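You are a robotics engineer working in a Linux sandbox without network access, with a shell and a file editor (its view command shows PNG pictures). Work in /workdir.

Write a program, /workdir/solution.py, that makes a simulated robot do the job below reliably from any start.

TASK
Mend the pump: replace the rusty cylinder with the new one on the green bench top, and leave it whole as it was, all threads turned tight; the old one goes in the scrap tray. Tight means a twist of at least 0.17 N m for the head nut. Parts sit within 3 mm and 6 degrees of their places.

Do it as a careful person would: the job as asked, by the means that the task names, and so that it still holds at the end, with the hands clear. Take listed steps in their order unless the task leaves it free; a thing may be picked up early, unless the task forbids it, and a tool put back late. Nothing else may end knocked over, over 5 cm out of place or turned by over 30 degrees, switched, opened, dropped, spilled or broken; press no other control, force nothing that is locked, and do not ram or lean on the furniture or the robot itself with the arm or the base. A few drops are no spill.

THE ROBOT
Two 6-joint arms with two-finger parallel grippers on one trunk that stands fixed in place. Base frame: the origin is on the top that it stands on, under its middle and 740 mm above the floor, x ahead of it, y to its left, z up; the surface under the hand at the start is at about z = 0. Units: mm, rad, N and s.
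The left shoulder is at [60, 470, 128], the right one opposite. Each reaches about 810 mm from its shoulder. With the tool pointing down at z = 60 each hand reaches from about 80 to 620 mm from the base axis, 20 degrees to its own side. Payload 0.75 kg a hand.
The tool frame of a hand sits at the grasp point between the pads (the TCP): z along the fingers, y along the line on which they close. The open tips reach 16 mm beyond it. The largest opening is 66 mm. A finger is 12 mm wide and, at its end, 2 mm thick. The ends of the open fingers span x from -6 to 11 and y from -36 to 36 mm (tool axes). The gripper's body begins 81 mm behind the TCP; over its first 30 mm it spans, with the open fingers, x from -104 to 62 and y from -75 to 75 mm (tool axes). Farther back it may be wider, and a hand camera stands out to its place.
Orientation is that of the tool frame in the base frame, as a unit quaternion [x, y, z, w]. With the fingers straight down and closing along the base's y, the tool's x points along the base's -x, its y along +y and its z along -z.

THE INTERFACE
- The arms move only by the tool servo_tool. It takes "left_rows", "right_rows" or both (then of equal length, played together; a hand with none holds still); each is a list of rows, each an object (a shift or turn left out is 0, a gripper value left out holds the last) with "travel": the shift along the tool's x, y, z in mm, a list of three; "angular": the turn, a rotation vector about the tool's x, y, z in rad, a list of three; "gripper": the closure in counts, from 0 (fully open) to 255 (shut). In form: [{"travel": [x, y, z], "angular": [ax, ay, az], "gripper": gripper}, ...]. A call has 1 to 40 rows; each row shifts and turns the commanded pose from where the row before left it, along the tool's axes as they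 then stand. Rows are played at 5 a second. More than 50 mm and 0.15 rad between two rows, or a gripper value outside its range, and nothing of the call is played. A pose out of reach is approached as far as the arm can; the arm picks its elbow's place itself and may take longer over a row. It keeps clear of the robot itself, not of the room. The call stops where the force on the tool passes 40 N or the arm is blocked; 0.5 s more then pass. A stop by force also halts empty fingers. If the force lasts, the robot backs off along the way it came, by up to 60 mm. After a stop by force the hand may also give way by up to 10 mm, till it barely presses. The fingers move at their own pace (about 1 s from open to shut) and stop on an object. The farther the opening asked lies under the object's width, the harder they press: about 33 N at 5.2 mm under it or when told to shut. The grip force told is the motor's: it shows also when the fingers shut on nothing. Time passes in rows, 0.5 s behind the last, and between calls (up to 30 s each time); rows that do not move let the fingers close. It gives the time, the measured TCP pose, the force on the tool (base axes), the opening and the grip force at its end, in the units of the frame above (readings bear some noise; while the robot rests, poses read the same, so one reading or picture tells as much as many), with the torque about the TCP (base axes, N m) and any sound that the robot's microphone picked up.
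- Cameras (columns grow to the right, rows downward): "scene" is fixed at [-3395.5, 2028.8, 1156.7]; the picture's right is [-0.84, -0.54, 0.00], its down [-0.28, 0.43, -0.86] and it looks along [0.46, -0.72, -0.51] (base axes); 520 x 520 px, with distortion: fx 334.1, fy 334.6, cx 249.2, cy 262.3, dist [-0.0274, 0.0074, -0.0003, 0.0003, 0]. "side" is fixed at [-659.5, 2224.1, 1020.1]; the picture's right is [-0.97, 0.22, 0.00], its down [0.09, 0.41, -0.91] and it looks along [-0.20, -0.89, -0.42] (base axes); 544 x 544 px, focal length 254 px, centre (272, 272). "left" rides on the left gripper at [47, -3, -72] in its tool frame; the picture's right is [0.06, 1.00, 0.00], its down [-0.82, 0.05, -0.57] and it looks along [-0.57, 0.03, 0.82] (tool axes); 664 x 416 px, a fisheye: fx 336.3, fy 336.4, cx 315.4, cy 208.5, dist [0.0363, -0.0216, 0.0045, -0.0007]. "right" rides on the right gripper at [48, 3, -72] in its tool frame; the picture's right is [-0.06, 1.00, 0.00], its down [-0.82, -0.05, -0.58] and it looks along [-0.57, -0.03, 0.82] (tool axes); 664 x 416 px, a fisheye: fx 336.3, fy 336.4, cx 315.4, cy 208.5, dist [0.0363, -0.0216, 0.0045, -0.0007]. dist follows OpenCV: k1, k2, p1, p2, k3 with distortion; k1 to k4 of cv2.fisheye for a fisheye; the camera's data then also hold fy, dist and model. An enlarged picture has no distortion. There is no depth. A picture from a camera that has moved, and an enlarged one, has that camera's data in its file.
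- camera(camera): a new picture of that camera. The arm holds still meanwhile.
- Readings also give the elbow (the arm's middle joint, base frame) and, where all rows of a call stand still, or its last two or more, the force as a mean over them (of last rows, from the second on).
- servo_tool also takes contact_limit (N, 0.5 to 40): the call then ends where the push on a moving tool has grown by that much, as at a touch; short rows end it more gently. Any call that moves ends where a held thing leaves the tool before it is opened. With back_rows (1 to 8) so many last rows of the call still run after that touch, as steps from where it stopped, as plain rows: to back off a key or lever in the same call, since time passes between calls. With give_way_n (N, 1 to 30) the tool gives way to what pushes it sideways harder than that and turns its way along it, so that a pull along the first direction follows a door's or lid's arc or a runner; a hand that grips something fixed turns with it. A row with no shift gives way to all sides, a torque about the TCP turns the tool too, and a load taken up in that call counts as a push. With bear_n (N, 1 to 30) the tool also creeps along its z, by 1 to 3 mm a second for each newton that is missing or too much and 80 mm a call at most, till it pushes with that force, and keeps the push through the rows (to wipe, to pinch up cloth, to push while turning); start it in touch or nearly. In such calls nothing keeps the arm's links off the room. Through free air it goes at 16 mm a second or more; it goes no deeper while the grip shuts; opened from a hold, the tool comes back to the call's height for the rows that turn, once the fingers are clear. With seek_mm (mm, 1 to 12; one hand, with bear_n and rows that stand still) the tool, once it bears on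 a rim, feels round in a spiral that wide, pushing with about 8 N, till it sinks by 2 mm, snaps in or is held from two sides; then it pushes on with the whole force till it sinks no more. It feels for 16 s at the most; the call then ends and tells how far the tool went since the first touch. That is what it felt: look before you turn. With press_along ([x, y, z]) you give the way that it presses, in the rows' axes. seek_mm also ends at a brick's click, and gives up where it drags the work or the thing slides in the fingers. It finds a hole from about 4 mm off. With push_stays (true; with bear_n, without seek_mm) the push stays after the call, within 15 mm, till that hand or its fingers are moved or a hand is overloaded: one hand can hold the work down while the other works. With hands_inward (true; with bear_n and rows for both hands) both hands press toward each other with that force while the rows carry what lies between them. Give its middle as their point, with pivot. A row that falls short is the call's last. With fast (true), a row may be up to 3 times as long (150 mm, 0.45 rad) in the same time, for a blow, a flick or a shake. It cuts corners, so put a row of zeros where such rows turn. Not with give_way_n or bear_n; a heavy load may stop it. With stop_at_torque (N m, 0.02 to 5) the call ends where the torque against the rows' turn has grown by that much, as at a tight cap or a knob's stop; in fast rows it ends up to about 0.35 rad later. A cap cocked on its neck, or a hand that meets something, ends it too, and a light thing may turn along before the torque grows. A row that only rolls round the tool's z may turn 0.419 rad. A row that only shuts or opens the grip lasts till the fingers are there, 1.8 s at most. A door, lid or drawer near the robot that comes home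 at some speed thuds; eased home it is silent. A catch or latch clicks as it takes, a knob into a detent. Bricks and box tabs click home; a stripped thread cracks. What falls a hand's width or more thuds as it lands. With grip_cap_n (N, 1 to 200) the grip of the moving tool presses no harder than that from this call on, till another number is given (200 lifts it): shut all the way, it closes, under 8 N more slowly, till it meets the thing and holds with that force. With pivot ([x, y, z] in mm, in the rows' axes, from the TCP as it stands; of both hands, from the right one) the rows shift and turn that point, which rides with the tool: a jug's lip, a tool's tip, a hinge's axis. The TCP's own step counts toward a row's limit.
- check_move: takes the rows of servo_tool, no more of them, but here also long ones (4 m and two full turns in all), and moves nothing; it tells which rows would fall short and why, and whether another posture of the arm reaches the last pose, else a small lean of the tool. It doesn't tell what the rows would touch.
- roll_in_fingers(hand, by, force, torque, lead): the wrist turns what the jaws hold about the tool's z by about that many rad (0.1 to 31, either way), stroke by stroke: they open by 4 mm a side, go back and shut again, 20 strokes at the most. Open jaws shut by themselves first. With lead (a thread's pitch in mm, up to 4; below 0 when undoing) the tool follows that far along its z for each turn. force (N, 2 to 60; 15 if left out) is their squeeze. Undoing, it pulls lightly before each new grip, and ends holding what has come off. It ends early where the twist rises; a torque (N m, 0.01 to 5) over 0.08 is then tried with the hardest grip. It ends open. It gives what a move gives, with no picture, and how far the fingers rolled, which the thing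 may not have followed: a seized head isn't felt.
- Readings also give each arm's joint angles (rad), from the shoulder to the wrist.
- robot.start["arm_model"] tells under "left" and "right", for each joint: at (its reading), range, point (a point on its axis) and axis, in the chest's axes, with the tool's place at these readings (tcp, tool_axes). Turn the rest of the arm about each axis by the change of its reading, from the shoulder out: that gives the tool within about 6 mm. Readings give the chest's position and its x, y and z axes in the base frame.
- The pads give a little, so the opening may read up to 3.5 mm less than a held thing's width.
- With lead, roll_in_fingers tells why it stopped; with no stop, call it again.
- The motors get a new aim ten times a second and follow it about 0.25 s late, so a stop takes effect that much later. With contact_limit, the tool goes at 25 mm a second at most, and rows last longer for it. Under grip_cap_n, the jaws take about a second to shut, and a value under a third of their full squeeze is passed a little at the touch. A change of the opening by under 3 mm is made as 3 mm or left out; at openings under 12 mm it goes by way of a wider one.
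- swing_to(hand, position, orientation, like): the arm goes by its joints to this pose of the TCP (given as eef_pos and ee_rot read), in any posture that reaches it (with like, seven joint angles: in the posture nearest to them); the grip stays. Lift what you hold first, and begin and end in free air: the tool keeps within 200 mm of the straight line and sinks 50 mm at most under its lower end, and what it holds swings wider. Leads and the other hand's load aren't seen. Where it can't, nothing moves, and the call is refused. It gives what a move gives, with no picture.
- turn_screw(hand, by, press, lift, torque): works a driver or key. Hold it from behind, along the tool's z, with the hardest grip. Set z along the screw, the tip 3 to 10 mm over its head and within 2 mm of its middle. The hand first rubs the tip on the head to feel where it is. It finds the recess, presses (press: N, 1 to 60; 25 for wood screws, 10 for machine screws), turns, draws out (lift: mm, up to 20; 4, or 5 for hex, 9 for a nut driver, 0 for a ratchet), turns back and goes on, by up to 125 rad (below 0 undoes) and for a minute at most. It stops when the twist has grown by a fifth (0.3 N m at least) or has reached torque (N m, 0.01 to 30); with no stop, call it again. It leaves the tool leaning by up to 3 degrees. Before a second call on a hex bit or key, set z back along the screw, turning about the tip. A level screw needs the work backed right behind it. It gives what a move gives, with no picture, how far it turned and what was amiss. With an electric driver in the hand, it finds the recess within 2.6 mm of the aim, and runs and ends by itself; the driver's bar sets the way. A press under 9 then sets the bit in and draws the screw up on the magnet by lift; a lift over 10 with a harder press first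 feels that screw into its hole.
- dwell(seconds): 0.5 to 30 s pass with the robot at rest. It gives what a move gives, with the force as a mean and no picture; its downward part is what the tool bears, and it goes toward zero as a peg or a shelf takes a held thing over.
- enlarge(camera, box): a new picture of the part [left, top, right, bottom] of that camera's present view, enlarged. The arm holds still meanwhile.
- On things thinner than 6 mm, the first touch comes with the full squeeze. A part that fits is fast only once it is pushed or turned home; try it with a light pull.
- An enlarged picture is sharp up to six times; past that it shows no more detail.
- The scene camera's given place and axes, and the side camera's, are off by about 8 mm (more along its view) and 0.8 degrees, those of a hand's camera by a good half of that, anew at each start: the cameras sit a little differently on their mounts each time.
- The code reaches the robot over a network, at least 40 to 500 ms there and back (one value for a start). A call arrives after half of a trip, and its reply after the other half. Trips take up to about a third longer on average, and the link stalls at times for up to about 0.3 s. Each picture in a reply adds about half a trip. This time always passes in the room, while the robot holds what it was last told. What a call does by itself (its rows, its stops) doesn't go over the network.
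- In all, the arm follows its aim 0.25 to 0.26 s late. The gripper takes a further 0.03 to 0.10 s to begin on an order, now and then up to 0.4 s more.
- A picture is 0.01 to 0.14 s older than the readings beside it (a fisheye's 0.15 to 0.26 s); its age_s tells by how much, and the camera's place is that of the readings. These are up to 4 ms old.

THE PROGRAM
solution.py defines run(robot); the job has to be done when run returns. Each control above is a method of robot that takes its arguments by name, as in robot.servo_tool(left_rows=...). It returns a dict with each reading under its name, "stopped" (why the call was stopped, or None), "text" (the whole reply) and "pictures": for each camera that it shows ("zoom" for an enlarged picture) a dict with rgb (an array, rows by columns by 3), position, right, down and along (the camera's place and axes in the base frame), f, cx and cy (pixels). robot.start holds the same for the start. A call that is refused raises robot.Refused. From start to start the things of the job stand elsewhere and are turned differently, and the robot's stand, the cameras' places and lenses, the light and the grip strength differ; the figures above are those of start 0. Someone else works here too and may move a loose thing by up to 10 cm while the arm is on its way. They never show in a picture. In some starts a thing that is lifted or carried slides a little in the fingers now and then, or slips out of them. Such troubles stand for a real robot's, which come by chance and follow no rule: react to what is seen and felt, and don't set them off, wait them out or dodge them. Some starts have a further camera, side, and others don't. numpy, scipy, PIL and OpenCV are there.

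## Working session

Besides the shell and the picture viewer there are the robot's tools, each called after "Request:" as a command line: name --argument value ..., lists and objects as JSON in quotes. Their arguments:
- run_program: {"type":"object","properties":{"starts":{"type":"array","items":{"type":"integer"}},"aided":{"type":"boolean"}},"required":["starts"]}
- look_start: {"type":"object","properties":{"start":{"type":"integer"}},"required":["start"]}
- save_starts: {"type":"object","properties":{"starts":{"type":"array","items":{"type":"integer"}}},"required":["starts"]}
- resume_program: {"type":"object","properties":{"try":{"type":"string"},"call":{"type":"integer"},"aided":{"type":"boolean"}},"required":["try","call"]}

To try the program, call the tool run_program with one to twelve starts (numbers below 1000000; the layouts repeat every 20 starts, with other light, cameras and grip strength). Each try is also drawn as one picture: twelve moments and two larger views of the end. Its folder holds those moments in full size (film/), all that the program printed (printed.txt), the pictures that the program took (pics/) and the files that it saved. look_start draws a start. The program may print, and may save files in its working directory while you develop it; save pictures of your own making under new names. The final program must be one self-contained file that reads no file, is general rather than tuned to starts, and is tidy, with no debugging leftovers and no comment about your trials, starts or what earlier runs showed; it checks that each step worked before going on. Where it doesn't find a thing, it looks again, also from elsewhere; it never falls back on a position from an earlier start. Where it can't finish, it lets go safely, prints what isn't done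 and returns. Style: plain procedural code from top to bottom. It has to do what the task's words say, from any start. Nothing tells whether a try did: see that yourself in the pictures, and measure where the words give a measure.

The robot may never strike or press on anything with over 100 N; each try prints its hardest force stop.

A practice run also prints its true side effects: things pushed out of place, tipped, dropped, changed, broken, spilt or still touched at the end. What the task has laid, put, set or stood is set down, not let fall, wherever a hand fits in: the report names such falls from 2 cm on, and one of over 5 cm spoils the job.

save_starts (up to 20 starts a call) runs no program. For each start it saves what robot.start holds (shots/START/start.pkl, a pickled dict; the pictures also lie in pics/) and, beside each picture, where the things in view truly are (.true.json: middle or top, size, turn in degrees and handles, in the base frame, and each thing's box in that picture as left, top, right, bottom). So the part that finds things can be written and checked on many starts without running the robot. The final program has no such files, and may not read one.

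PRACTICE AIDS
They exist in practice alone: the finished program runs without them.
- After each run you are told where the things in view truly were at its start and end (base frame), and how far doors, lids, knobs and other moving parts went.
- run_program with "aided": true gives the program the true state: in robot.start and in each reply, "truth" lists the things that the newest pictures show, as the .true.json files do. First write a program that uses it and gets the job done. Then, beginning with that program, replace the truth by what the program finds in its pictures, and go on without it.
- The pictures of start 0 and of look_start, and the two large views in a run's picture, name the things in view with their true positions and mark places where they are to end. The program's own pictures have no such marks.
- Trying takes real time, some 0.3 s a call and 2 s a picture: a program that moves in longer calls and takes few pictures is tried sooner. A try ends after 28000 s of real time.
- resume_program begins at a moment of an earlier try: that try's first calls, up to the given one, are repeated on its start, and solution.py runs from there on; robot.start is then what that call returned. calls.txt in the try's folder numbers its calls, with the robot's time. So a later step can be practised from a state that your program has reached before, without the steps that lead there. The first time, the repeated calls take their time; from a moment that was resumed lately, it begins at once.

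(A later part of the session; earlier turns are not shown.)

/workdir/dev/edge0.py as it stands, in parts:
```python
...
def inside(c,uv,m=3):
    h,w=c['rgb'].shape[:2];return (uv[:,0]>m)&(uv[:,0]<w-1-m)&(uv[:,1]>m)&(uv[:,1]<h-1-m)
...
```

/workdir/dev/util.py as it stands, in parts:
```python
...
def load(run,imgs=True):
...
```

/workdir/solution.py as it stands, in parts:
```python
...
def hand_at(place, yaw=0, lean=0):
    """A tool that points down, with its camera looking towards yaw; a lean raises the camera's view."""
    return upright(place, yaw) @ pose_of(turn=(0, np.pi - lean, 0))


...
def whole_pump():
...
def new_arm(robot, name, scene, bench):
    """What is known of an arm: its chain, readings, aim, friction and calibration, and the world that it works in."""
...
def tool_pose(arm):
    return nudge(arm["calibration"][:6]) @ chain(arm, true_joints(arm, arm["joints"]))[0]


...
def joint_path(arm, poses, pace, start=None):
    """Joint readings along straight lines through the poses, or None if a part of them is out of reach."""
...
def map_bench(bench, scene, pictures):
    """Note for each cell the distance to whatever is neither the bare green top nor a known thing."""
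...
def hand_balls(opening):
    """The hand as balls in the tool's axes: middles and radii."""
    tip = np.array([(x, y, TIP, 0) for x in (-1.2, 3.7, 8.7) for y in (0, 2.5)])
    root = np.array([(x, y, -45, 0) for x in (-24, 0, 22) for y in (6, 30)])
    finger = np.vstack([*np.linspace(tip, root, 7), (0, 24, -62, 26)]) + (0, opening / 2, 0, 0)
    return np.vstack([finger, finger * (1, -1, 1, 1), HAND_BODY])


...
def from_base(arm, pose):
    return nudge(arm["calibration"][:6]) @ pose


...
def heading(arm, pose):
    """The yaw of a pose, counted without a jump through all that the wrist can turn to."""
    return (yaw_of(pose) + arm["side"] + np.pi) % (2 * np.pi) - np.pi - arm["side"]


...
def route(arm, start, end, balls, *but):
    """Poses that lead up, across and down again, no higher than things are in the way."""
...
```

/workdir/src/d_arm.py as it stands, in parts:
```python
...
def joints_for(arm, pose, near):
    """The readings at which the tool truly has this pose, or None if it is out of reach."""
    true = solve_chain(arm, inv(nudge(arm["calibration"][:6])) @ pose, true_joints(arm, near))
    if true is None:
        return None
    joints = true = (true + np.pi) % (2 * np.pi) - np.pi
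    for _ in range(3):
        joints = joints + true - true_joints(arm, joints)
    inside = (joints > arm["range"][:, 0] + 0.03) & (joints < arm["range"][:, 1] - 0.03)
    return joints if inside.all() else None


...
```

```bash
cd /workdir && cat src/h_steps.py src/y_dev.py build.sh dev/drops.py dev/dry.py
```

```text
# ---------------------------------------------------------------- nuts

STROKE = 3.8


def rolls(angle):
    """Rows that turn the wrist alone, anticlockwise seen from above."""
    count = int(abs(angle) / 0.41) + 1
    return [{"angular": [0, 0, -angle / count]}] * count


def turn_wrist(arm, rows, **options):
    """Play rows that only roll and grip."""
    arm["aim"] = arm["aim"] - np.eye(6)[5] * sum(row["angular"][2] for row in rows if "angular" in row)
    send(arm, rows, **options)


def rolls_to(arm, yaw):
    return rolls(yaw - heading(arm, tool_pose(arm)))


def first_yaw(arm):
    """Where an undoing stroke begins; the strokes keep the hand's bracket away from the trunk."""
    return -STROKE / 2 - 0.37 * arm["side"]


def on_stud(arm, nut, height):
    """A nut's pose so high over its seat, turned so that the camera sees the pump."""
    return upright(nut["seat"][:3, 3] + (0, 0, height), -arm["side"] * np.pi / 2)


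def centre_on(arm, nut):
    """Set the open fingers round a nut on its stud."""
    target = nut["pose"] @ pinch(nut)
    turn_wrist(arm, rolls_to(arm, heading(arm, target)))
    move(arm, target, pace=5)
    truth(look(arm), nut)  # DEV look(arm)
    settle(arm, target)


def unscrew(arm, nut):
    """Turn a nut off its stud, and end holding it above."""
    nut["pose"], nut["state"], nut["tight"] = upright(nut["pose"][:3, 3], first_yaw(arm)), "fixed", False
    close_in(arm, nut, pinch(nut), nut["width"])
    nut["state"], loose = "loose", counts(nut["width"] + 10)
    for strokes in (11, 3, 3):
        for _ in range(strokes):
            turn_wrist(arm, [{"gripper": 255}, *rolls(STROKE), {}, {"gripper": loose}, *rolls(-STROKE)])
        nut["pose"] = on_stud(arm, nut, THREAD)
        centre_on(arm, nut)
        grab(arm, nut, nut["width"])
        held = tool_pose(arm)
        move(arm, shifted(held, z=5), pace=2, free=False)
        say("  pull", mm(gap(held, tool_pose(arm))), slack(arm))  # DEV
        if tool_pose(arm)[2, 3] > held[2, 3] + 2.5:
            nut["screwed"] = False
            lift_off(arm)
            return
        let_go(arm)
        move(arm, on_stud(arm, nut, THREAD / 2) @ pinch(nut), pace=5)
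        turn_wrist(arm, rolls_to(arm, first_yaw(arm)))
    raise Setback("a nut does not come off")


def start_nut(arm, nut):
    """Set the held nut on its stud and run it down to about a turn above its seat."""
    bring_over(arm, on_stud(arm, nut, STUD_TOP - NUT_Z), 20)
    put_on(arm, on_stud(arm, nut, THREAD), STUD_TOP, 1)
    let_go(arm)
    nut["screwed"], nut["twists"], loose = True, [], counts(nut["width"] + 10)
    for stroke in range(10):
        if stroke % 3 == 0:
            nut["pose"] = on_stud(arm, nut, THREAD - PITCH * (stroke + 0.5) * STROKE / (2 * np.pi))
            centre_on(arm, nut)
        if stroke < 9:
            turn_wrist(arm, [*rolls_to(arm, first_yaw(arm) + STROKE), {"gripper": 255}])
            turn_wrist(arm, [*rolls(-STROKE), {}, {"gripper": loose}], stop_at_torque=0.2)


def twist(arm):
    """The torque with which the work resists a clockwise turn of the wrist."""
    name, reply = arm["name"], arm["reply"]
    return -Rotation.from_quat(reply[name + "_ee_rot"]).as_matrix()[:, 2] @ reply[name + "_ft_torque"]


def tighten(arm, nut, goal):
    """Turn a nut on in small steps until the twist is so much over that of free running, and look that it is down."""
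    twists, rise, snug = nut["twists"], 0, bool(nut["twists"])
    for _ in range(5):
        turn_wrist(arm, rolls_to(arm, first_yaw(arm) + STROKE))
        set_fingers(arm, 0)
        while rise < goal and heading(arm, tool_pose(arm)) > first_yaw(arm):
            turn_wrist(arm, rolls(-0.1 if snug or rise > 0.07 else -0.3))
            twists.append(twist(arm))
            rise = np.mean(twists[-2:]) - min(np.median(twists[:9]), 0.1)
        say("tighten", np.round(twists, 2), arm["opening"])  # DEV
        set_fingers(arm, nut["width"] + 16)
        if rise >= goal:
            draw_back(arm, 45)
            nut["pose"] = on_stud(arm, nut, 0)
            if spot([look(arm)], arm["scene"], nut) and seated(nut):
                return
            break
    nut["pose"] = on_stud(arm, nut, 0)
    raise Setback("a nut does not draw down")


# ---------------------------------------------------------------- the steps

PIPE_LEAN = 0.25


def fetch(arm, shape):
    """Pick a part up by its usual hold."""
    if shape.get("screwed"):
        return unscrew(arm, shape)
    if shape["state"] != "fixed" and not face(arm, shape):
        raise Trouble("cannot face")
    pick_up(arm, shape, pinch(shape))


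def on_pump(shape):
    return shape["state"] != "riding" and carry(shape["pose"], shape["corners"])[:, 2].max() > CYLINDER_Z


def put_aside(arm, shape):
    if shape.get("screwed"):
        shape["pose"] = on_stud(arm, shape, 0)
    place = free_place(arm, shape, pinch(shape))
    fetch(arm, shape)
    bring_over(arm, place)
    set_down(arm, place)


def park_pipe(near, far):
    """Pull the pipe out of both ports and hang it across the nuts of the good head."""
    pipe, side = far["scene"]["pipe"], far["side"]
    pipe["pose"] = upright((0, 0, PIPE_Z), -side * np.pi / 2)
    pick_up(far, pipe, pinch(pipe, PIPE_LEAN))
    move(far, shifted(tool_pose(far), y=side * 50, z=10))
    rest = upright((0, side * HEAD_Y, NUT_Z + NUT_H + 5))
    bring_over(far, rest, 12)
    set_down(far, rest)


def strip_head(near, far):
    """Put the parts above the rusty cylinder on the bench."""
    scene, side = near["scene"], near["side"]
    for name in (("nut", side, -1), ("nut", side, 1), *((kind, side) for kind in ("cover", "gasket", "valve", "plate"))):
        if on_pump(scene[name]):
            put_aside(near, scene[name])


def scrap_cylinder(near, far):
    """Take the rusty cylinder off its piston and stand it in the tray."""
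    old, tray = near["scene"]["cylinder", near["side"]], near["scene"]["tray"]
    poses = upright(tray["pose"][:3, 3] + (0, 0, 4)) @ ROUND
    rooms = room_for(near, hand_balls(66), poses @ pinch(old), old)
    order = np.argsort([abs(heading(near, pose)) - room for pose, room in zip(poses, rooms.clip(max=20))])
    place = next((pose for pose in poses[order] if deliverable(near, old, pinch(old), pose)), None)
    if place is None:
        raise Trouble("the tray is out of reach")
    fetch(near, old)
    bring_over(near, place, 50)
    confirm(near, tray)
    set_down(near, upright(tray["pose"][:3, 3] + (0, 0, 4), yaw_of(place)))


def cylinder_way(arm, seat):
    """A cylinder comes down beside the studs and passes between them, with the fingers above their tops."""
    beside = shifted(seat, y=arm["side"] * 75)
    return [shifted(beside, z=STUD_TOP + 20 - CYLINDER_Z), shifted(beside, z=68), shifted(seat, z=68)]


def plan_cylinder(arms, new):
    """Choose the hand, its lean and its yaws with which the new cylinder gets from the bench onto the piston."""
    options = []
    for arm in arms:
        for lean in (0, 0.2, 0.35, 0.5, 0.6):
            hold = pinch(new, lean)
            seat = upright(new["seat"][:3, 3], -arm["side"] * 0.6 * (lean > 0))
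            way = [pose @ hold for pose in (*cylinder_way(arm, seat), seat)]
            if any(joints_for(arm, pose, arm["joints"]) is None for pose in way):
                continue
            poses = upright(new["pose"][:3, 3]) @ ROUND
            rooms = room_for(arm, hand_balls(66), poses @ hold, new)
            for index in np.argsort([5 * abs(heading(arm, pose) + arm["side"]) for pose in poses] - rooms.clip(max=35)):
                start = shifted(poses[index] @ hold, z=30)
                if rooms[index] > 0 and joints_for(arm, start, arm["joints"]) is not None and reachable(arm, [
                        *approach(arm, {**new, "pose": poses[index]}, hold),
                        *route(arm, start, way[0], balls_with(new, inv(hold), 66), new), *way[1:]]):
                    options.append((min(rooms[index], 20) - 30 * lean + 5 * (arm is arms[0]), arm, hold, poses[index], seat))
                    say("  option", arm["name"], lean, round(rooms[index]), round(np.degrees(yaw_of(poses[index]))))  # DEV
                    break
    return max(options, key=lambda option: option[0])[1:] if options else None


def fit_cylinder(near, far):
    new = near["scene"]["new"]
    arm, hold, new["pose"], seat = plan_cylinder((near, far), new)
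    pick_up(arm, new, hold)
    first, *way = cylinder_way(arm, seat)
    bring_over(arm, first, 0)
    for pose in way:
        check_grip(arm)
        move(arm, with_load(arm, pose), pace=12)
    put_on(arm, seat, PISTON_TOP - 1)
    leave_seated(arm)
    move(arm, shifted(tool_pose(arm), y=arm["side"] * 50, z=60))


def build_head(near, far):
    """Put the valve plate, the valve, the gasket and the cover back."""
    for kind, entry in (("plate", STUD_TOP - 1), ("valve", PLATE_Z + 4), ("gasket", STUD_TOP - 1), ("cover", STUD_TOP - 5)):
        shape = near["scene"][kind, near["side"]]
        if shape["state"] != "riding" and not seated(shape):
            fetch(near, shape)
            bring_over(near, upright((*shape["seat"][:2, 3], entry)), 20)
            put_on(near, shape["seat"], entry)
            leave_seated(near)
        if kind in ("cover", "gasket") and shape["state"] == "loose":
            shape["state"] = "fixed"


def fit_nuts(near, far):
    """Bring both nuts down on the cover before either is made tight."""
    nuts = [near["scene"]["nut", near["side"], end] for end in (-1, 1)]
    for nut, goal in zip(nuts, (0.08, 0.24)):
        if nut.get("twist", 0) < goal:
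            fetch(near, nut)
            start_nut(near, nut)
            tighten(near, nut, goal)
            nut["twist"] = goal
    close_in(near, nuts[0], pinch(nuts[0]), nuts[0]["width"])
    tighten(near, nuts[0], 0.24)


def watch_pipe(arm):
    """Two pictures of the ports from either side of the pump."""
    side, pictures = arm["side"], []
    views = [hand_at((-90, side * 200, 300), -side * 1.15, 0.55), hand_at((110, side * 200, 300), -side * 2.1, 0.5)]
    for view in sorted(views, key=lambda view: norm(gap(tool_pose(arm), view)[:3])):
        if norm(gap(tool_pose(arm), view)[:3]) > 20:
            move(arm, *between(arm, tool_pose(arm), view), pace=45)
        pictures.append(look(arm))
    return pictures


def fit_pipe(near, far):
    """One hand brings the pipe over the ports while the other watches its legs."""
    scene, side = far["scene"], far["side"]
    pipe = scene["pipe"]
    ports = np.array([scene["gasket", end]["pose"][:2, 3] for end in (side, -side)])
    seat = upright((*ports.mean(0), PIPE_Z), np.arctan2(*(ports[1] - ports[0])[::-1]))
    face(far, pipe, PIPE_LEAN)
    pick_up(far, pipe, pinch(pipe, PIPE_LEAN))
    high = shifted(seat, z=STUD_TOP + 22 + LEG - PIPE_Z)
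    bring_over(far, shifted(high, y=side * 50), 0)
    move(far, with_load(far, high))
    put_on(far, seat, PORT_TOP + LEG, 12, lambda: watch_pipe(near))
    let_go(far)
    draw_back(far)
    pipe["pose"] = seat
    if not (spot(watch_pipe(near), scene, pipe) and seated(pipe)):
        lose(pipe)
        raise Setback("the pipe does not sit right")


def start_job(robot):
    scene, bench = whole_pump(), {}
    arms = [new_arm(robot, name, scene, bench) for name in ("left", "right")]
    DEV["arms"] = arms  # DEV
    map_bench(bench, {}, [])
    for arm, other in zip(arms, arms[::-1]):
        arm["other"] = other
        stand_by(arm)
    pictures = [picture for arm in arms for picture in survey(arm)]
    set_origin(arms[0])  # DEV
    side = max((-1, 1), key=lambda side: rustiness(scene, pictures, side))
    new = cylinder_shape(scene["cylinder", side]["seat"])
    if not any(see_tray(scene, picture) for picture in pictures):
        raise Trouble("the tray is not found")
    if not any(see_standing(scene, picture, new) for picture in pictures[::-1]):
        raise Trouble("the new cylinder is not found")
    scene["new"] = new
    map_bench(bench, scene, pictures)
    return arms[::side]


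# ---------------------------------------------------------------- dev harness
import pickle, time, copy, traceback
np.set_printoptions(suppress=True, precision=2, linewidth=200)
LOG = []
LAST = [None]
DEV = {"calls": 0, "pics": 0, "clock": 0, "fuse": None, "out": []}


def mm(step):
    return f"{np.round(step[:3], 1)} {np.degrees(step[3:]).round(1)}"


def say(*a):
    DEV["out"].append(f"[{DEV['calls']} p{DEV['pics']}] " + " ".join(str(x) for x in a))


def light(v):
    return {k: x for k, x in v.items() if k not in ("rider", "bare")}


def trace(kind, arm, picture, text, extra=()):
    if kind != "locate" or float(text.split()[0]) < 0.7 or DEV.get("loud"):
        say("  ", kind, arm["name"], text)
    LOG.append({"kind": kind, "hand": arm["name"], "pic": picture.get("id"), "call": DEV["calls"], "text": text,
                "eye": picture["eye"].copy(), "mount": arm["mount"], "opening": arm["opening"], "joints": arm["joints"],
                "cam": {k: v for k, v in picture.items() if k in ("f", "fy", "cx", "cy", "dist", "model")},
                "scene": {k: light(v) for k, v in arm["scene"].items() if v["state"] in ("fixed", "loose")},
                "held": [light(v) for v in picture["hand"]],
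                "extra": [light(v) for v in extra], "truth": picture.get("truth")})


class Spy:
    def __init__(self, robot):
        self.robot, self.start, self.Refused = robot, robot.start, robot.Refused

    def __getattr__(self, name):
        def call(**k):
            dropped = None
            for arm in DEV.get("arms", []):
                key = arm["name"] + "_rows"
                if name == "servo_tool" and key in k and arm["load"] and DEV["fuse"] is not None:
                    for i, row in enumerate(k[key]):
                        DEV["fuse"] -= norm(row.get("travel", [0, 0, 0]))
                        if DEV["fuse"] < 0:
                            k[key] = k[key][:i] + [{**row, "gripper": counts(arm["opening"] + 12)}] + k[key][i + 1:i + 3]
                            DEV["fuse"], dropped = None, key
                            break
            r = getattr(self.robot, name)(**k)
            DEV["calls"] += 1
            if dropped:
                r["stopped"] = "DEV DROP: the held thing left the tool"
            for c in r["pictures"].values():
                DEV["pics"] += 1
                c["id"] = DEV["pics"]
                c["truth"] = r.get("truth")
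                LAST[0] = c
            DEV["clock"] = r.get("clock", DEV["clock"])
            odd = [l for l in r["text"].split("\n") if not l.startswith(("clock", "left_", "right_", "chest", "stops so far", "left joints", "right joints", "truth", "every row"))]
            if name not in ("camera", "enlarge") and (odd or r["stopped"]):
                say("  !", name, r["stopped"] or "", [o for o in odd if o != r["stopped"]])
            LOG.append({"kind": "call", "name": name, "call": DEV["calls"], "args": k,
                        "reply": {a: b for a, b in r.items() if a not in ("pictures", "text", "truth")}})
            return r
        return call


def dump(path, state):
    with open(path, "wb") as f:
        p = pickle.Pickler(f)
        p.persistent_id = lambda o: "ROBOT" if isinstance(o, Spy) else None
        p.dump((state, DEV.get("origin")))


def checkpoint(name, state):
    dump(f"ck_{name}.pkl", state)
    say("CHECKPOINT", name)


def restore(path, robot):
    with open(path, "rb") as f:
        p = pickle.Unpickler(f)
        p.persistent_load = lambda i: robot
        state, DEV["origin"] = p.load()
        return state


ALIAS = {"nut": ["head nut"], "gasket": ["head gasket", "head cover"], "cover": ["head cover"], "plate": ["valve plate", "outlet valve"],
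         "valve": ["outlet valve"], "pipe": ["copper pipe"], "cylinder": ["cylinder", "rusty cylinder"], "tray": ["scrap tray"]}


def set_origin(arm):
    o = -arm["calibration"][:2]
    DEV["origin"] = np.array([round((o[0] - 25) / 50) * 50 + 25, round((o[1] - 30) / 50) * 50 + 30, 0])
    say("origin", DEV["origin"], o)


def true_things(picture, kind):
    t = picture.get("truth") or []
    if isinstance(t, dict):
        t = t.get("things", [])
    o = DEV.get("origin", np.zeros(3))
    t = [{**x, "centre": np.subtract(x["centre"], o)} for x in t if x["name"] in ALIAS[kind]]
    return [x for x in t if abs(x["centre"][1] + 95) > 2 or kind == "pipe" or x["centre"][2] < 120 or x["tilt"] > 3]


def truth(picture, shape):
    t = true_things(picture, shape["kind"])
    if t:
        say("   truth", "; ".join(f"{x['name']} {x['centre'].astype(int)} {x['yaw']:.0f}/{x['tilt']}" for x in t))


def slack(arm):
    return f"F {arm['reply'][arm['name'] + '_ft_force']} slack {((arm['aim'] - arm['joints']) * 1000).round().astype(int)} open {arm['opening']}"


def run(robot):
    try:
        main(Spy(robot))
    except BaseException as e:
        say(traceback.format_exc())
        print("EXC", repr(e)[:100])
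    LOG.append({"kind": "end", "pics": DEV["pics"]})
    pickle.dump(LOG, open("log.pkl", "wb"))
    open("dev.txt", "w").write("\n".join(DEV["out"]) + "\n")
#!/bin/bash
# usage: build.sh experiment.py
cd /workdir
cat src/[a-h]_*.py "$1" src/y_dev.py > solution.py && python3 -m py_compile solution.py
def main(robot):
    arms = near, far = start_job(robot)
    checkpoint("survey", arms)
    scene, side = near["scene"], near["side"]
    rng = np.random.default_rng(int(abs(robot.start["left_eef_pos"][0]) * 10 + abs(robot.start["right_eef_pos"][1]) * 1000))
    old = scene["cylinder", side]
    jobs = [(scene["pipe"], lambda: park_pipe(near, far), 20, 170),
            (scene["nut", side, -1], lambda: put_aside(near, scene["nut", side, -1]), 20, 380),
            (scene["nut", side, 1], lambda: put_aside(near, scene["nut", side, 1]), 20, 380),
            (scene["gasket", side], lambda: put_aside(near, scene["gasket", side]), 40, 400),
            (scene["plate", side], lambda: put_aside(near, scene["plate", side]), 50, 400),
            (old, lambda: scrap_cylinder(near, far), 80, 400),
            (scene["new"], lambda: fit_cylinder(near, far), 30, 550)]
    for n, (shape, job, a, b) in enumerate(jobs):
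        DEV["fuse"] = rng.uniform(a, b)
        say("FUSE", shape["kind"], round(DEV["fuse"]))
        try:
            job()
            continue
        except Setback as s:
            say("SETBACK", s, shape["pose"][:3, 3].round())
        DEV["fuse"] = None
        if shape["state"] != "lost":
            return
        for arm in arms:
            if tool_pose(arm)[2, 3] < 270:
                move(arm, shifted(tool_pose(arm), z=min(60, 280 - tool_pose(arm)[2, 3])), opening=66)
            stand_by(arm)
        point = shape["pose"][:3, 3] * (1, 1, 0) + (0, 0, 30)
        arm = min(arms, key=lambda arm: from_shoulder(arm, point))
        pictures = look_around(arm, point, 400, 5)
        seen = {x["name"] + str(x["centre"][:2] // 8): x for p in pictures for x in true_things(p, shape["kind"])}
        say("FELL", "; ".join(f"{x['name']} {x['centre'].astype(int)} {x['yaw']:.0f}/{x['tilt']}" for x in seen.values()))
        known = [middle_of(s) for s in present(scene) if "middle" in s and s["kind"] in (shape["kind"],)]
        new = [x for x in seen.values() if all(norm(x["centre"] - k) > 9 for k in known)]
        new = [x for x in new if not any(norm(x["centre"] - k) < 3 for k in DEV.setdefault("fallen", []))]
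        groups = {"far": [p["id"] for p in pictures], "shape": light(shape), "truth": new, "call": DEV["calls"]}
        for k, x in enumerate(new):
            DEV["fallen"].append(x["centre"])
            if k and norm(x["centre"] - new[0]["centre"]) < 30:
                continue
            arm = min(arms, key=lambda arm: from_shoulder(arm, x["centre"]))
            groups[f"near{k}"] = [p["id"] for p in look_around(arm, x["centre"].astype(float), 230, 3)]
        LOG.append({"kind": "drop", **groups})
        say("GROUPS", {k: v for k, v in groups.items() if k.startswith(("far", "near"))})
        checkpoint(f"drop{n}", arms)
        if any(x["centre"][2] > 140 and x["centre"][1] > 30 for x in new) and n < 5:
            say("IN THE WAY")
            return
    for arm in arms:
        stand_by(arm)
"""kinematic dry run with a fake robot"""
import sys,pickle,time; sys.path.insert(0,'/workdir')
import numpy as np
import solution as S
class Fake:
    def check_move(self,**k):
        assert len(list(k.values())[0])<=40
        return {"text":"every row is in reach"}
ROWS=[0]
def send(arm,rows,**o):
    ROWS[0]+=len(rows)
    arm['joints']=arm['aim'].copy()
    for r in rows:
        if 'gripper' in r: arm['opening']=66*(1-r['gripper']/255)
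S.send=send
_grab=S.grab
def grab(arm,shape,width):
    sf=S.set_fingers; S.set_fingers=lambda a,o: a.__setitem__('opening',width)
    _grab(arm,shape,width); S.set_fingers=sf
S.grab=grab
S.look=lambda arm,wide=False:None
S.spot=lambda *a:True
def check_grip(arm,p=None): arm['load']['pose']=S.tool_pose(arm)@arm['grip']
S.check_grip=check_grip
S.truth=lambda *a:None
S.slack=lambda a:''
S.learn_friction=lambda *a:None
def press_to(arm,pose,beyond,pace=2.5):
    S.move(arm,S.with_load(arm,pose),pace=pace);return 0
S.press_to=press_to
def tighten(arm,nut,goal):
    S.draw_back(arm,45);nut['pose']=S.on_stud(arm,nut,0)
S.tighten=tighten
def load_old(run):
    scene0,known,arms,side=S.restore(f'/workdir/runs/{run}/ck_survey.pkl',Fake())
    scene=S.whole_pump();bench={'known':known}
    scene['tray']=S.tray_shape(scene0['tray']['pose']);scene['new']=S.cylinder_shape(scene['cylinder',1]['seat']);scene['new']['pose']=scene0['new']['pose']
    S.map_bench(bench,scene,[])
    for a,o in zip(arms,arms[::-1]): a.update(scene=scene,bench=bench,other=o)
    return arms
if __name__=='__main__':
    for run in sys.argv[1:]:
        near,far=load_old(run);S.DEV['out'].clear();out=[]
        for step in (S.park_pipe,S.strip_head,S.scrap_cylinder,S.fit_cylinder,S.build_head,S.fit_nuts,S.fit_pipe):
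            t=time.time();ROWS[0]=0
            try: step(near,far)
            except S.Trouble as e: out.append(f'{step.__name__} FAIL {e}');break
            out.append(f'{time.time()-t:.1f}s/{ROWS[0]}')
            if step is S.strip_head: out.append(str([near['scene'][k]['pose'][:2,3].round().astype(int).tolist() for k in (('nut',1,-1),('nut',1,1),('gasket',1),('plate',1))]))
        print(run,*out,[l[15:] for l in S.DEV['out'] if 'option' in l][:3])
```

```bash
cd /workdir && cat dev/view.py last.sh dev/odd.py; ls shots | tr '\n' ' '; for r in runs/019*; do echo $r; cat $r/dev.txt | tail -12; done | head -80
```

```text
"""usage: view.py run out cols scale spec...   spec = picid[:x0,y0,x1,y1][:raw]  (pictures shown rotated by 180)"""
import sys,glob,os,pickle; sys.path.insert(0,'/workdir')
import numpy as np,cv2
from PIL import Image
import solution as S
np.set_printoptions(suppress=True,precision=2,linewidth=200)
def rundir(run):
    return run if os.path.isdir(run) else sorted(glob.glob(f'/workdir/runs/{run}*'))[0]
def getlog(run): return pickle.load(open(rundir(run)+'/log.pkl','rb'))
def picfiles(run):
    fs=sorted(glob.glob(rundir(run)+'/pics/*.png'),key=lambda f:int(os.path.basename(f).split('_')[0]))
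    n=[d for d in getlog(run) if d['kind']=='end']
    return fs[-n[0]['pics']:] if n else [f for f in fs if not os.path.basename(f).startswith('000')]
def getpic(run,i,L=None,k=-1):
    L=L or getlog(run);ds=[d for d in L if d.get('pic')==i]
    rgb=np.array(Image.open(picfiles(run)[i-1]).convert('RGB'))
    if not ds: return {'rgb':rgb},None
    d=ds[k];p={**d['cam'],'rgb':rgb,'eye':d['eye'],'hand':d['held'],'id':i}
    if d['cam'].get('model')=='fisheye': p['open']=S.open_pixels(p,d['opening'],d['mount'])
    return p,d
def draw(p,d,scale=2,box=None,raw=False,pts=(),label=''):
    im=p['rgb'];H,W=im.shape[:2];x0,y0,x1,y1=box or (0,0,W,H)
    im=cv2.resize(im[y0:y1,x0:x1],None,fx=scale,fy=scale,interpolation=cv2.INTER_CUBIC)
    sets=list(pts)
    if d and not raw:
        scr=[*d['scene'].values(),*d['held']]
        for shapes,col in((list(d['scene'].values()),(0,255,0)),(d['held'],(0,200,255)),(d['extra'],(255,0,255))):
            if shapes: sets.append((S.visible_edges(p,shapes,scr if col!=(255,0,255) else scr+d['extra'])[:,:3],col))
        sets.append((S.visible_edges(p,d['held'][:1],[])[:,:3],(0,200,255)))
    for P,col in sets:
        if len(P)==0: continue
        for u,v in S.project(p,S.carry(S.inv(p['eye']),np.atleast_2d(P))):
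            if abs(u)<3000 and abs(v)<3000: cv2.circle(im,(int(((u-x0+.5)*scale-.5)*16),int(((v-y0+.5)*scale-.5)*16)),14,col,-1,cv2.LINE_AA,4)
    im=np.ascontiguousarray(im[::-1,::-1])
    cv2.putText(im,label,(4,14),0,.45,(255,255,0))
    return im
def tile(ims,cols,out):
    h=max(i.shape[0] for i in ims);w=max(i.shape[1] for i in ims)
    W=np.zeros((h*((len(ims)+cols-1)//cols),w*cols,3),np.uint8)
    for k,i in enumerate(ims): W[k//cols*h:k//cols*h+i.shape[0],k%cols*w:k%cols*w+i.shape[1]]=i
    Image.fromarray(W).save('/workdir/v/'+out)
if __name__=='__main__':
    run,out,cols,scale=sys.argv[1:5];L=getlog(run);ims=[];box0=None;raw0=False
    for spec in sys.argv[5:]:
        if spec.startswith('box='): box0=tuple(map(int,spec[4:].split(',')));continue
        if spec=='raw': raw0=True;continue
        a=spec.split(':');box=box0;raw=raw0 or 'raw' in a
        for q in a[1:]:
            if ',' in q: box=tuple(map(int,q.split(',')))
        ids=range(int(a[0].split('-')[0]),int(a[0].split('-')[-1])+1)
        for i in ids:
            p,d=getpic(run,i,L);ims.append(draw(p,d,float(scale),box,raw,label=f"p{i} {d['kind']+' '+d['text'][:12] if d else ''}"))
    tile(ims,int(cols),out)
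#!/bin/bash
# usage: last.sh [grep -v pattern]
d=$(ls -d /workdir/runs/* | tail -1); echo $d; grep -v "${1:-locate}" $d/dev.txt | cut -c1-230 | sed "s/('head nut', //g"
"""print the noteworthy lines of runs"""
import sys,glob,re
import numpy as np
for pat in sys.argv[1:]:
  for d in sorted(glob.glob(f'/workdir/runs/{pat}*')):
    print('==',d.split('/')[-1])
    grabs=[]
    for l in open(d+'/dev.txt'):
        l=l.rstrip();w=l.split()
        v=re.findall(r'\[([-\d\. ]+)\]',l);v=[np.array(x.split(),float) for x in v]
        show=False
        if ' grab ' in l: grabs.append(re.sub(r"[(),']",'',l.split(' grab ')[1].split(' [')[0]).split()); continue
        if ' grip ' in l or ' spot ' in l:
            share=float(w[4]);kind=w[6]
            lim=(2.5 if ' grip ' in l else 4)+(4 if kind=='pipe' else 0)
            show=share<(0.5 if kind=='nut' else 0.62) or np.abs(v[0]).max()>lim or np.abs(v[1]).max()>3
        elif ' locate ' in l: show=float(w[4])<0.6 and int(w[5])>60
        elif 'close in' in l or ' above ' in l: show=np.abs(v[0]).max()>2
        elif 'press' in l or 'truth' in l or 'CHECKPOINT' in l or 'pull' in l or 'origin' in l or 'rust ' in l or 'tighten' in l or 'find pump' in l: show=False
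        elif 'seated' in l: show=abs(float(w[-1]))>2
        else: show=True
        if show: print(l[:200])
    print('grabs',' '.join(g[0][:3]+g[-1] for g in grabs))
0 1 10 11 12 13 14 15 16 17 18 19 2 3 4 5 6 7 8 9 runs/019_start40
    picture = snapshot(arm)
  File "solution.py", line 697, in snapshot
    take_reply(arm, reply)
    ~~~~~~~~~~^^^^^^^^^^^^
  File "solution.py", line 591, in take_reply
    note_readings(arm, reply)
    ~~~~~~~~~~~~~^^^^^^^^^^^^
  File "solution.py", line 499, in note_readings
    arm["joints"], arm["opening"] = np.array(reply[name + "_joint angles"])[JOINTS], reply[name + "_grip_width"]
                                             ~~~~~^^^^^^^^^^^^^^^^^^^^^^^^
KeyError: 'left_joint angles'

runs/019_start54
    picture = snapshot(arm)
  File "solution.py", line 697, in snapshot
    take_reply(arm, reply)
    ~~~~~~~~~~^^^^^^^^^^^^
  File "solution.py", line 591, in take_reply
    note_readings(arm, reply)
    ~~~~~~~~~~~~~^^^^^^^^^^^^
  File "solution.py", line 499, in note_readings
    arm["joints"], arm["opening"] = np.array(reply[name + "_joint angles"])[JOINTS], reply[name + "_grip_width"]
                                             ~~~~~^^^^^^^^^^^^^^^^^^^^^^^^
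KeyError: 'left_joint angles'

runs/019_start55
    stand_by(arm)
    ~~~~~~~~^^^^^
  File "solution.py", line 990, in stand_by
    travel(arm, pose, pace=45)
    ~~~~~~^^^^^^^^^^^^^^^^^^^^
  File "solution.py", line 983, in travel
    move(arm, *route(arm, tool_pose(arm), pose, balls), pace=pace, opening=opening)
    ~~~~^^^^^^^^^^^^^^^^^^^^^^^^^^^^^^^^^^^^^^^^^^^^^^^^^^^^^^^^^^^^^^^^^^^^^^^^^^^
  File "solution.py", line 669, in move
    raise Setback(f"the {arm['name']} hand cannot reach {poses[-1][:3, 3].round()}")
<run_path>.Setback: the left hand cannot reach [230. 340. 320.]

runs/019_start56
    stand_by(arm)
    ~~~~~~~~^^^^^
  File "solution.py", line 990, in stand_by
    travel(arm, pose, pace=45)
    ~~~~~~^^^^^^^^^^^^^^^^^^^^
  File "solution.py", line 983, in travel
    move(arm, *route(arm, tool_pose(arm), pose, balls), pace=pace, opening=opening)
    ~~~~^^^^^^^^^^^^^^^^^^^^^^^^^^^^^^^^^^^^^^^^^^^^^^^^^^^^^^^^^^^^^^^^^^^^^^^^^^^
  File "solution.py", line 669, in move
    raise Setback(f"the {arm['name']} hand cannot reach {poses[-1][:3, 3].round()}")
<run_path>.Setback: the left hand cannot reach [230. 340. 320.]

runs/019_start57
    picture = snapshot(arm)
  File "solution.py", line 697, in snapshot
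    take_reply(arm, reply)
    ~~~~~~~~~~^^^^^^^^^^^^
  File "solution.py", line 591, in take_reply
    note_readings(arm, reply)
    ~~~~~~~~~~~~~^^^^^^^^^^^^
  File "solution.py", line 499, in note_readings
    arm["joints"], arm["opening"] = np.array(reply[name + "_joint angles"])[JOINTS], reply[name + "_grip_width"]
                                             ~~~~~^^^^^^^^^^^^^^^^^^^^^^^^
KeyError: 'left_joint angles'

runs/019_start58
    picture = snapshot(arm)
  File "solution.py", line 697, in snapshot
    take_reply(arm, reply)
    ~~~~~~~~~~^^^^^^^^^^^^
  File "solution.py", line 591, in take_reply
    note_readings(arm, reply)
    ~~~~~~~~~~~~~^^^^^^^^^^^^
  File "solution.py", line 499, in note_readings
    arm["joints"], arm["opening"] = np.array(reply[name + "_joint angles"])[JOINTS], reply[name + "_grip_width"]
                                             ~~~~~^^^^^^^^^^^^^^^^^^^^^^^^
KeyError: 'left_joint angles'
```

```bash
cd /workdir && cat > dev/sb.py <<'EOF'
import sys,pickle; sys.path.insert(0,'/workdir')
import numpy as np
import solution as S
class R:
    pass
for st in range(20):
    r=R(); r.start=pickle.load(open(f'shots/{st}/start.pkl','rb'))
    scene,bench=S.whole_pump(),{}
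    arms=[S.new_arm(r,n,scene,bench) for n in ('left','right')]
    S.map_bench(bench,{},[])
    out=[]
    for arm in arms:
        pose=S.from_base(arm,S.hand_at((230,arm['side']*340,320),-arm['side']*0.6))
        rt=S.route(arm,S.tool_pose(arm),pose,S.hand_balls(66))
        p=S.joint_path(arm,rt,45)
        out.append(f"{S.tool_pose(arm)[:3,3].round()} yaw {S.heading(arm,S.tool_pose(arm)):.2f} j{arm['joints'].round(2)} {'ok' if p is not None else 'FAIL'}")
    print(st,*out)
EOF
python3 dev/sb.py
```

```text
0 [254. 138. 341.] yaw -0.00 j[1.04 0.19 0.94 0.   2.02 1.04] ok [ 300. -470.  326.] yaw 0.00 j[ 0.   -0.34  1.58 -0.    1.9  -0.  ] ok
1 [315. 314. 341.] yaw -0.00 j[ 0.55 -0.13  1.33  0.    1.95  0.55] ok [ 300. -470.  326.] yaw 0.00 j[ 0.   -0.34  1.58 -0.    1.9  -0.  ] ok
2 [300. 470. 338.] yaw -0.00 j[ 0.   -0.32  1.53 -0.    1.94 -0.  ] ok [ 307. -284.  341.] yaw 0.00 j[ 0.65 -0.09  1.29 -0.    1.95  0.64] ok
3 [300. 470. 335.] yaw 0.00 j[ 0.   -0.33  1.55 -0.    1.93  0.  ] ok [ 263. -121.  340.] yaw 0.00 j[1.04 0.28 0.8  0.   2.07 1.04] ok
4 [272. 101. 341.] yaw -0.00 j[1.05 0.41 0.59 0.   2.15 1.05] ok [ 264. -121.  340.] yaw 0.00 j[1.04 0.28 0.8  0.   2.07 1.04] ok
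5 [300. 189. 340.] yaw -0.00 j[0.86 0.13 1.02 0.   2.   0.86] ok [ 300. -470.  326.] yaw 0.00 j[ 0.   -0.34  1.58 -0.    1.9  -0.  ] ok
6 [307. 178. 341.] yaw -0.00 j[0.87 0.18 0.95 0.   2.02 0.87] ok [ 301. -470.  326.] yaw -0.00 j[ 0.   -0.34  1.58  0.    1.9   0.  ] ok
7 [268. 111. 340.] yaw 0.00 j[1.04 0.34 0.71 0.   2.1  1.04] ok [ 255. -138.  340.] yaw 0.00 j[1.04 0.2  0.93 0.   2.03 1.04] ok
8 [301. 187. 340.] yaw -0.00 j[0.86 0.14 1.01 0.   2.   0.86] ok [ 300. -470.  326.] yaw -0.00 j[ 0.   -0.34  1.58  0.    1.9   0.  ] ok
9 [304. 183. 341.] yaw -0.00 j[0.87 0.16 0.98 0.   2.01 0.87] ok [ 301. -470.  326.] yaw -0.00 j[ 0.   -0.34  1.58 -0.    1.9   0.  ] ok
10 [270. 109. 340.] yaw -0.00 j[1.04 0.36 0.68 0.   2.11 1.04] ok [ 260. -126.  341.] yaw 0.00 j[1.04 0.26 0.84 0.   2.06 1.04] ok
11 [300. 470. 326.] yaw 0.00 j[ 0.   -0.34  1.58 -0.    1.9   0.  ] ok [ 300. -470.  326.] yaw -0.00 j[ 0.   -0.34  1.59 -0.    1.9   0.  ] ok
12 [308. 175. 341.] yaw -0.00 j[0.87 0.2  0.92 0.   2.03 0.87] ok [276. -91. 339.] yaw 0.00 j[1.05 0.48 0.49 0.   2.18 1.05] FAIL
13 [301. 470. 337.] yaw 0.00 j[-0.   -0.32  1.53  0.    1.94 -0.  ] ok [ 313. -279.  341.] yaw 0.00 j[ 0.65 -0.07  1.26  0.    1.96  0.65] ok
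14 [285. 213. 340.] yaw 0.00 j[0.85 0.02 1.16 0.   1.97 0.85] ok [ 300. -470.  326.] yaw 0.00 j[ 0.   -0.34  1.58 -0.    1.9  -0.  ] ok
15 [270. 105. 340.] yaw -0.00 j[1.05 0.38 0.65 0.   2.12 1.04] ok [ 266. -118.  339.] yaw 0.00 j[1.04 0.3  0.78 0.   2.08 1.04] ok
16 [259. 130. 340.] yaw -0.00 j[1.04 0.23 0.87 0.   2.05 1.04] ok [ 259. -131.  340.] yaw 0.00 j[1.04 0.23 0.88 0.   2.04 1.04] ok
17 [283. 309. 363.] yaw -0.00 j[ 0.63 -0.18  1.31 -0.    2.02  0.62] ok [ 300. -470.  326.] yaw -0.00 j[ 0.   -0.34  1.58  0.    1.9   0.  ] ok
18 [300. 470. 338.] yaw -0.00 j[ 0.   -0.32  1.53  0.    1.94 -0.  ] ok [ 298. -294.  342.] yaw 0.00 j[ 0.64 -0.14  1.34 -0.    1.95  0.64] ok
19 [305. 181. 341.] yaw 0.00 j[0.87 0.17 0.97 0.   2.02 0.87] ok [ 301. -470.  326.] yaw -0.00 j[ 0.   -0.34  1.58  0.    1.9   0.  ] ok
```

```bash
cd /workdir && ls runs/019_start55 runs/019_start55/pics; cat runs/019_start55/calls.txt | head; cat runs/019_start55/pics/000_left.json | head -30
```

```text
runs/019_start55:
dev.txt
film
film.png
log.pkl
pics
printed.txt
solution.py

runs/019_start55/pics:
000_left.json
000_left.png
000_right.json
000_right.png
000_scene.json
000_scene.png
000_side.json
000_side.png
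{"position": [225.9, 92.6, 412.3], "right": [-0.0564, 0.9983, 0.0118], "down": [0.8217, 0.0398, 0.5686], "along": [0.5671, 0.0417, -0.8226], "f": 336.3, "cx": 315.4, "cy": 208.5, "fy": 336.4, "dist": [0.0363, -0.0216, 0.0045, -0.0007], "model": "fisheye", "age_s": 0.251}cat: runs/019_start55/calls.txt: No such file or directory
```

```bash
cd /workdir && python3 - <<'EOF'
import re
p='src/d_arm.py'; s=open(p).read()
s=s.replace('''    inside = (joints > arm["range"][:, 0] + 0.03) & (joints < arm["range"][:, 1] - 0.03)
    return joints if inside.all() else None''','''    low, high = arm["range"].T + [[0.03], [-0.03]]
    return joints if ((joints >= np.minimum(low, near)) & (joints <= np.maximum(high, near))).all() else None''')
open(p,'w').write(s)
EOF
./build.sh dev/drops.py && python3 dev/sb.py | grep -c FAIL; grep -n "def run\b\|def main" solution.py
```

```text
1
1519:def main(robot):
1685:def run(robot):
```

Request:
run_program --starts '[55]' --aided true

```text
start 55: the program ran to its end; ended at 453 s after 210 calls; force stops 0; side effects: none; picture: runs/020_start55/film.png
truly, at the start (base frame, mm): cylinder middle [119.0, -272.0, 25.0], turned -68.0 degrees; valve plate middle [125.0, 75.0, 154.0], turned -90.0 degrees; head gasket middle [125.0, 75.0, 160.0], turned -90.0 degrees; head cover middle [125.0, 75.0, 176.0], turned -90.0 degrees; cylinder middle [125.0, -115.0, 125.0], turned -90.0 degrees; valve plate middle [125.0, -115.0, 154.0], turned -90.0 degrees; head gasket middle [125.0, -115.0, 160.0], turned -90.0 degrees; head cover middle [125.0, -115.0, 175.0], turned -90.0 degrees; copper pipe middle [125.0, -20.0, 203.0], turned -90.0 degrees; head nut middle [86.0, 75.0, 194.0], turned -90.0 degrees; head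 nut middle [164.0, 75.0, 194.0], turned -90.0 degrees; head nut middle [86.0, -115.0, 194.0], turned -90.0 degrees; head nut middle [164.0, -115.0, 194.0], turned -90.0 degrees; rusty cylinder middle [125.0, 75.0, 125.0], turned -90.0 degrees; pump scrap top [167.0, 274.0, 4.0], turned -60.0 degrees; leaflet middle [317.0, -307.0, 133.0], turned -94.0 degrees
truly, at the end (base frame, mm): cylinder middle [119.0, -272.0, 25.0], turned -68.0 degrees; valve plate middle [125.0, 75.0, 154.0], turned -90.0 degrees; head gasket middle [126.0, 76.0, 160.0], turned -90.0 degrees; head cover middle [126.0, 75.0, 176.0], turned -90.0 degrees; cylinder middle [125.0, -115.0, 125.0], turned -90.0 degrees; valve plate middle [125.0, -115.0, 154.0], turned -90.0 degrees; head gasket middle [125.0, -115.0, 160.0], turned -90.0 degrees; head cover middle [125.0, -115.0, 175.0], turned -90.0 degrees; copper pipe middle [270.0, -4.0, 5.0], turned 134.0 degrees; head nut middle [16.0, 246.0, 10.0], turned 110.0 degrees; head nut middle [275.0, 80.0, 10.0], turned -176.0 degrees; head nut middle [86.0, -115.0, 194.0], turned -90.0 degrees; head nut middle [164.0, -115.0, 194.0], turned -90.0 degrees; rusty cylinder middle [125.0, 75.0, 125.0], turned -90.0 degrees; pump scrap top [167.0, 274.0, 4.0], turned -60.0 degrees; leaflet middle [317.0, -307.0, 133.0], turned -94.0 degrees
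```

```bash
cd /workdir; python3 dev/sb.py | grep FAIL; grep -v locate runs/020_start55/dev.txt | cut -c1-220
```

```text
12 [308. 175. 341.] yaw -0.00 j[0.87 0.2  0.92 0.   2.03 0.87] ok [276. -91. 339.] yaw 0.00 j[1.05 0.48 0.49 0.   2.18 1.05] FAIL
[4 p1]    find pump left 0.82 611
[18 p8]    find pump right 0.84 636
[30 p14] origin [125 -20   0] [119.98 -21.05]
[30 p14] tray [ 36. 290.] [107. 123.] 30
[30 p14]    seen right 0.80 86 cylinder [  -6.4 -252.     1.5]
[30 p14] CHECKPOINT survey
[30 p14] FUSE pipe 167
[38 p16] close in pipe [-0.3  0.3  0.9] [-0.  -0.1 -0. ]
[39 p16] grab pipe 8.6
[42 p17]    grip right 0.83 45 pipe [ 0.2 -0.1 -0. ] [-0.3 -0.6 -0. ] at [ -1.    0.2 253.9] 0.3
[42 p17]    truth copper pipe [ -1   1 233] -90/1
[44 p17]   ! servo_tool DEV DROP: the held thing left the tool []
[44 p17] SETBACK the pipe slipped out of the fingers [ -2. -86. 284.]
[60 p22] FELL copper pipe [145  16   5] 134/90
[60 p22] GROUPS {'far': [18, 19, 20, 21, 22], 'near0': []}
[60 p22] CHECKPOINT drop0
[60 p22] FUSE nut 358
[70 p24] close in nut [0.4 0.3 0.6] [ 0.1  0.  -0.1]
[84 p25]    truth head nut [-39  95 200] 122/0; head nut [ 39  95 194] -90/0
[85 p25] grab nut 23.1
[86 p25]   pull [ 0.  -1.1  6.3] [-0.3 -0.  -0. ] F [-0.3, -3.9, 2.1] slack [0 0 5 0 1 0] open 23.1
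[89 p26]    grip left 0.89 50 nut [-0.5 -0.   1.6] [-0.1 -0.1 -0. ] at [-38.7  93.7 203. ] 0.1
[89 p26]    truth head nut [-39  95 214] 122/0; head nut [ 39  95 194] -90/0
[90 p26]   ! servo_tool DEV DROP: the held thing left the tool ['heard: thud']
[90 p26] SETBACK the nut slipped out of the fingers [-111.  267.  151.]
[107 p31] FELL head nut [-109  266   10] 110/0; head nut [ 39  95 194] -90/0
[113 p33] GROUPS {'far': [27, 28, 29, 30, 31], 'near0': [32, 33]}
[113 p33] CHECKPOINT drop1
[113 p33] FUSE nut 174
[122 p35] close in nut [-0.7  1.1 -1.6] [ 0.3  0.1 -0.2]
[136 p36]    truth head nut [-109  266   10] 110/0; head nut [ 39  95 200] 123/0
[140 p36] grab nut 23.1
[141 p36]   pull [-0.3  0.4  4.8] [ 0.1  0.1 -0. ] F [0.0, -1.2, -0.7] slack [ 0  0 -1 -1 -1  0] open 23.1
[144 p37]    grip left 0.91 51 nut [-0.9  0.1  1.2] [0. 0. 0.] at [ 37.5  94.8 202.8] 0.4
[144 p37]    truth head nut [-109  266   10] 110/0; head nut [ 37  96 214] 125/0
[145 p37]   ! servo_tool DEV DROP: the held thing left the tool ['heard: thud']
[145 p37] SETBACK the nut slipped out of the fingers [160.  99. 175.]
[162 p42] FELL head nut [-109  266   10] 110/0; head nut [150 100  10] -176/0
[171 p45] GROUPS {'far': [38, 39, 40, 41, 42], 'near0': [43, 44, 45]}
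[171 p45] CHECKPOINT drop2
[171 p45] FUSE gasket 72
[181 p47] close in gasket [ 0.3  1.2 -1.8] [ 0.1 -0.1  0.1]
[182 p47] grab gasket 57.8
[184 p47]   ! servo_tool DEV DROP: the held thing left the tool []
[184 p47] SETBACK the gasket slipped out of the fingers [  0.  96. 205.]
[201 p52] FELL head gasket [  1  96 160] -90/0; head cover [  1  95 176] -90/0
[210 p55] GROUPS {'far': [48, 49, 50, 51, 52], 'near0': [53, 54, 55]}
[210 p55] CHECKPOINT drop3
[210 p55] IN THE WAY
```

```bash
cd /workdir && python3 - <<'EOF'
p='src/d_arm.py'; s=open(p).read()
s=s.replace('''    low, high = arm["range"].T + [[0.03], [-0.03]]
    return joints if ((joints >= np.minimum(low, near)) & (joints <= np.maximum(high, near))).all() else None''','''    low = np.minimum(arm["range"][:, 0] + 0.03, arm["joints"] - 0.002)
    high = np.maximum(arm["range"][:, 1] - 0.03, arm["joints"] + 0.002)
    return joints if ((joints > low) & (joints < high)).all() else None''')
open(p,'w').write(s)
EOF
./build.sh dev/drops.py && python3 dev/sb.py | grep -c FAIL; python3 dev/view.py 020 a.png 3 1 raw 18-22 27
```

```text
0
```

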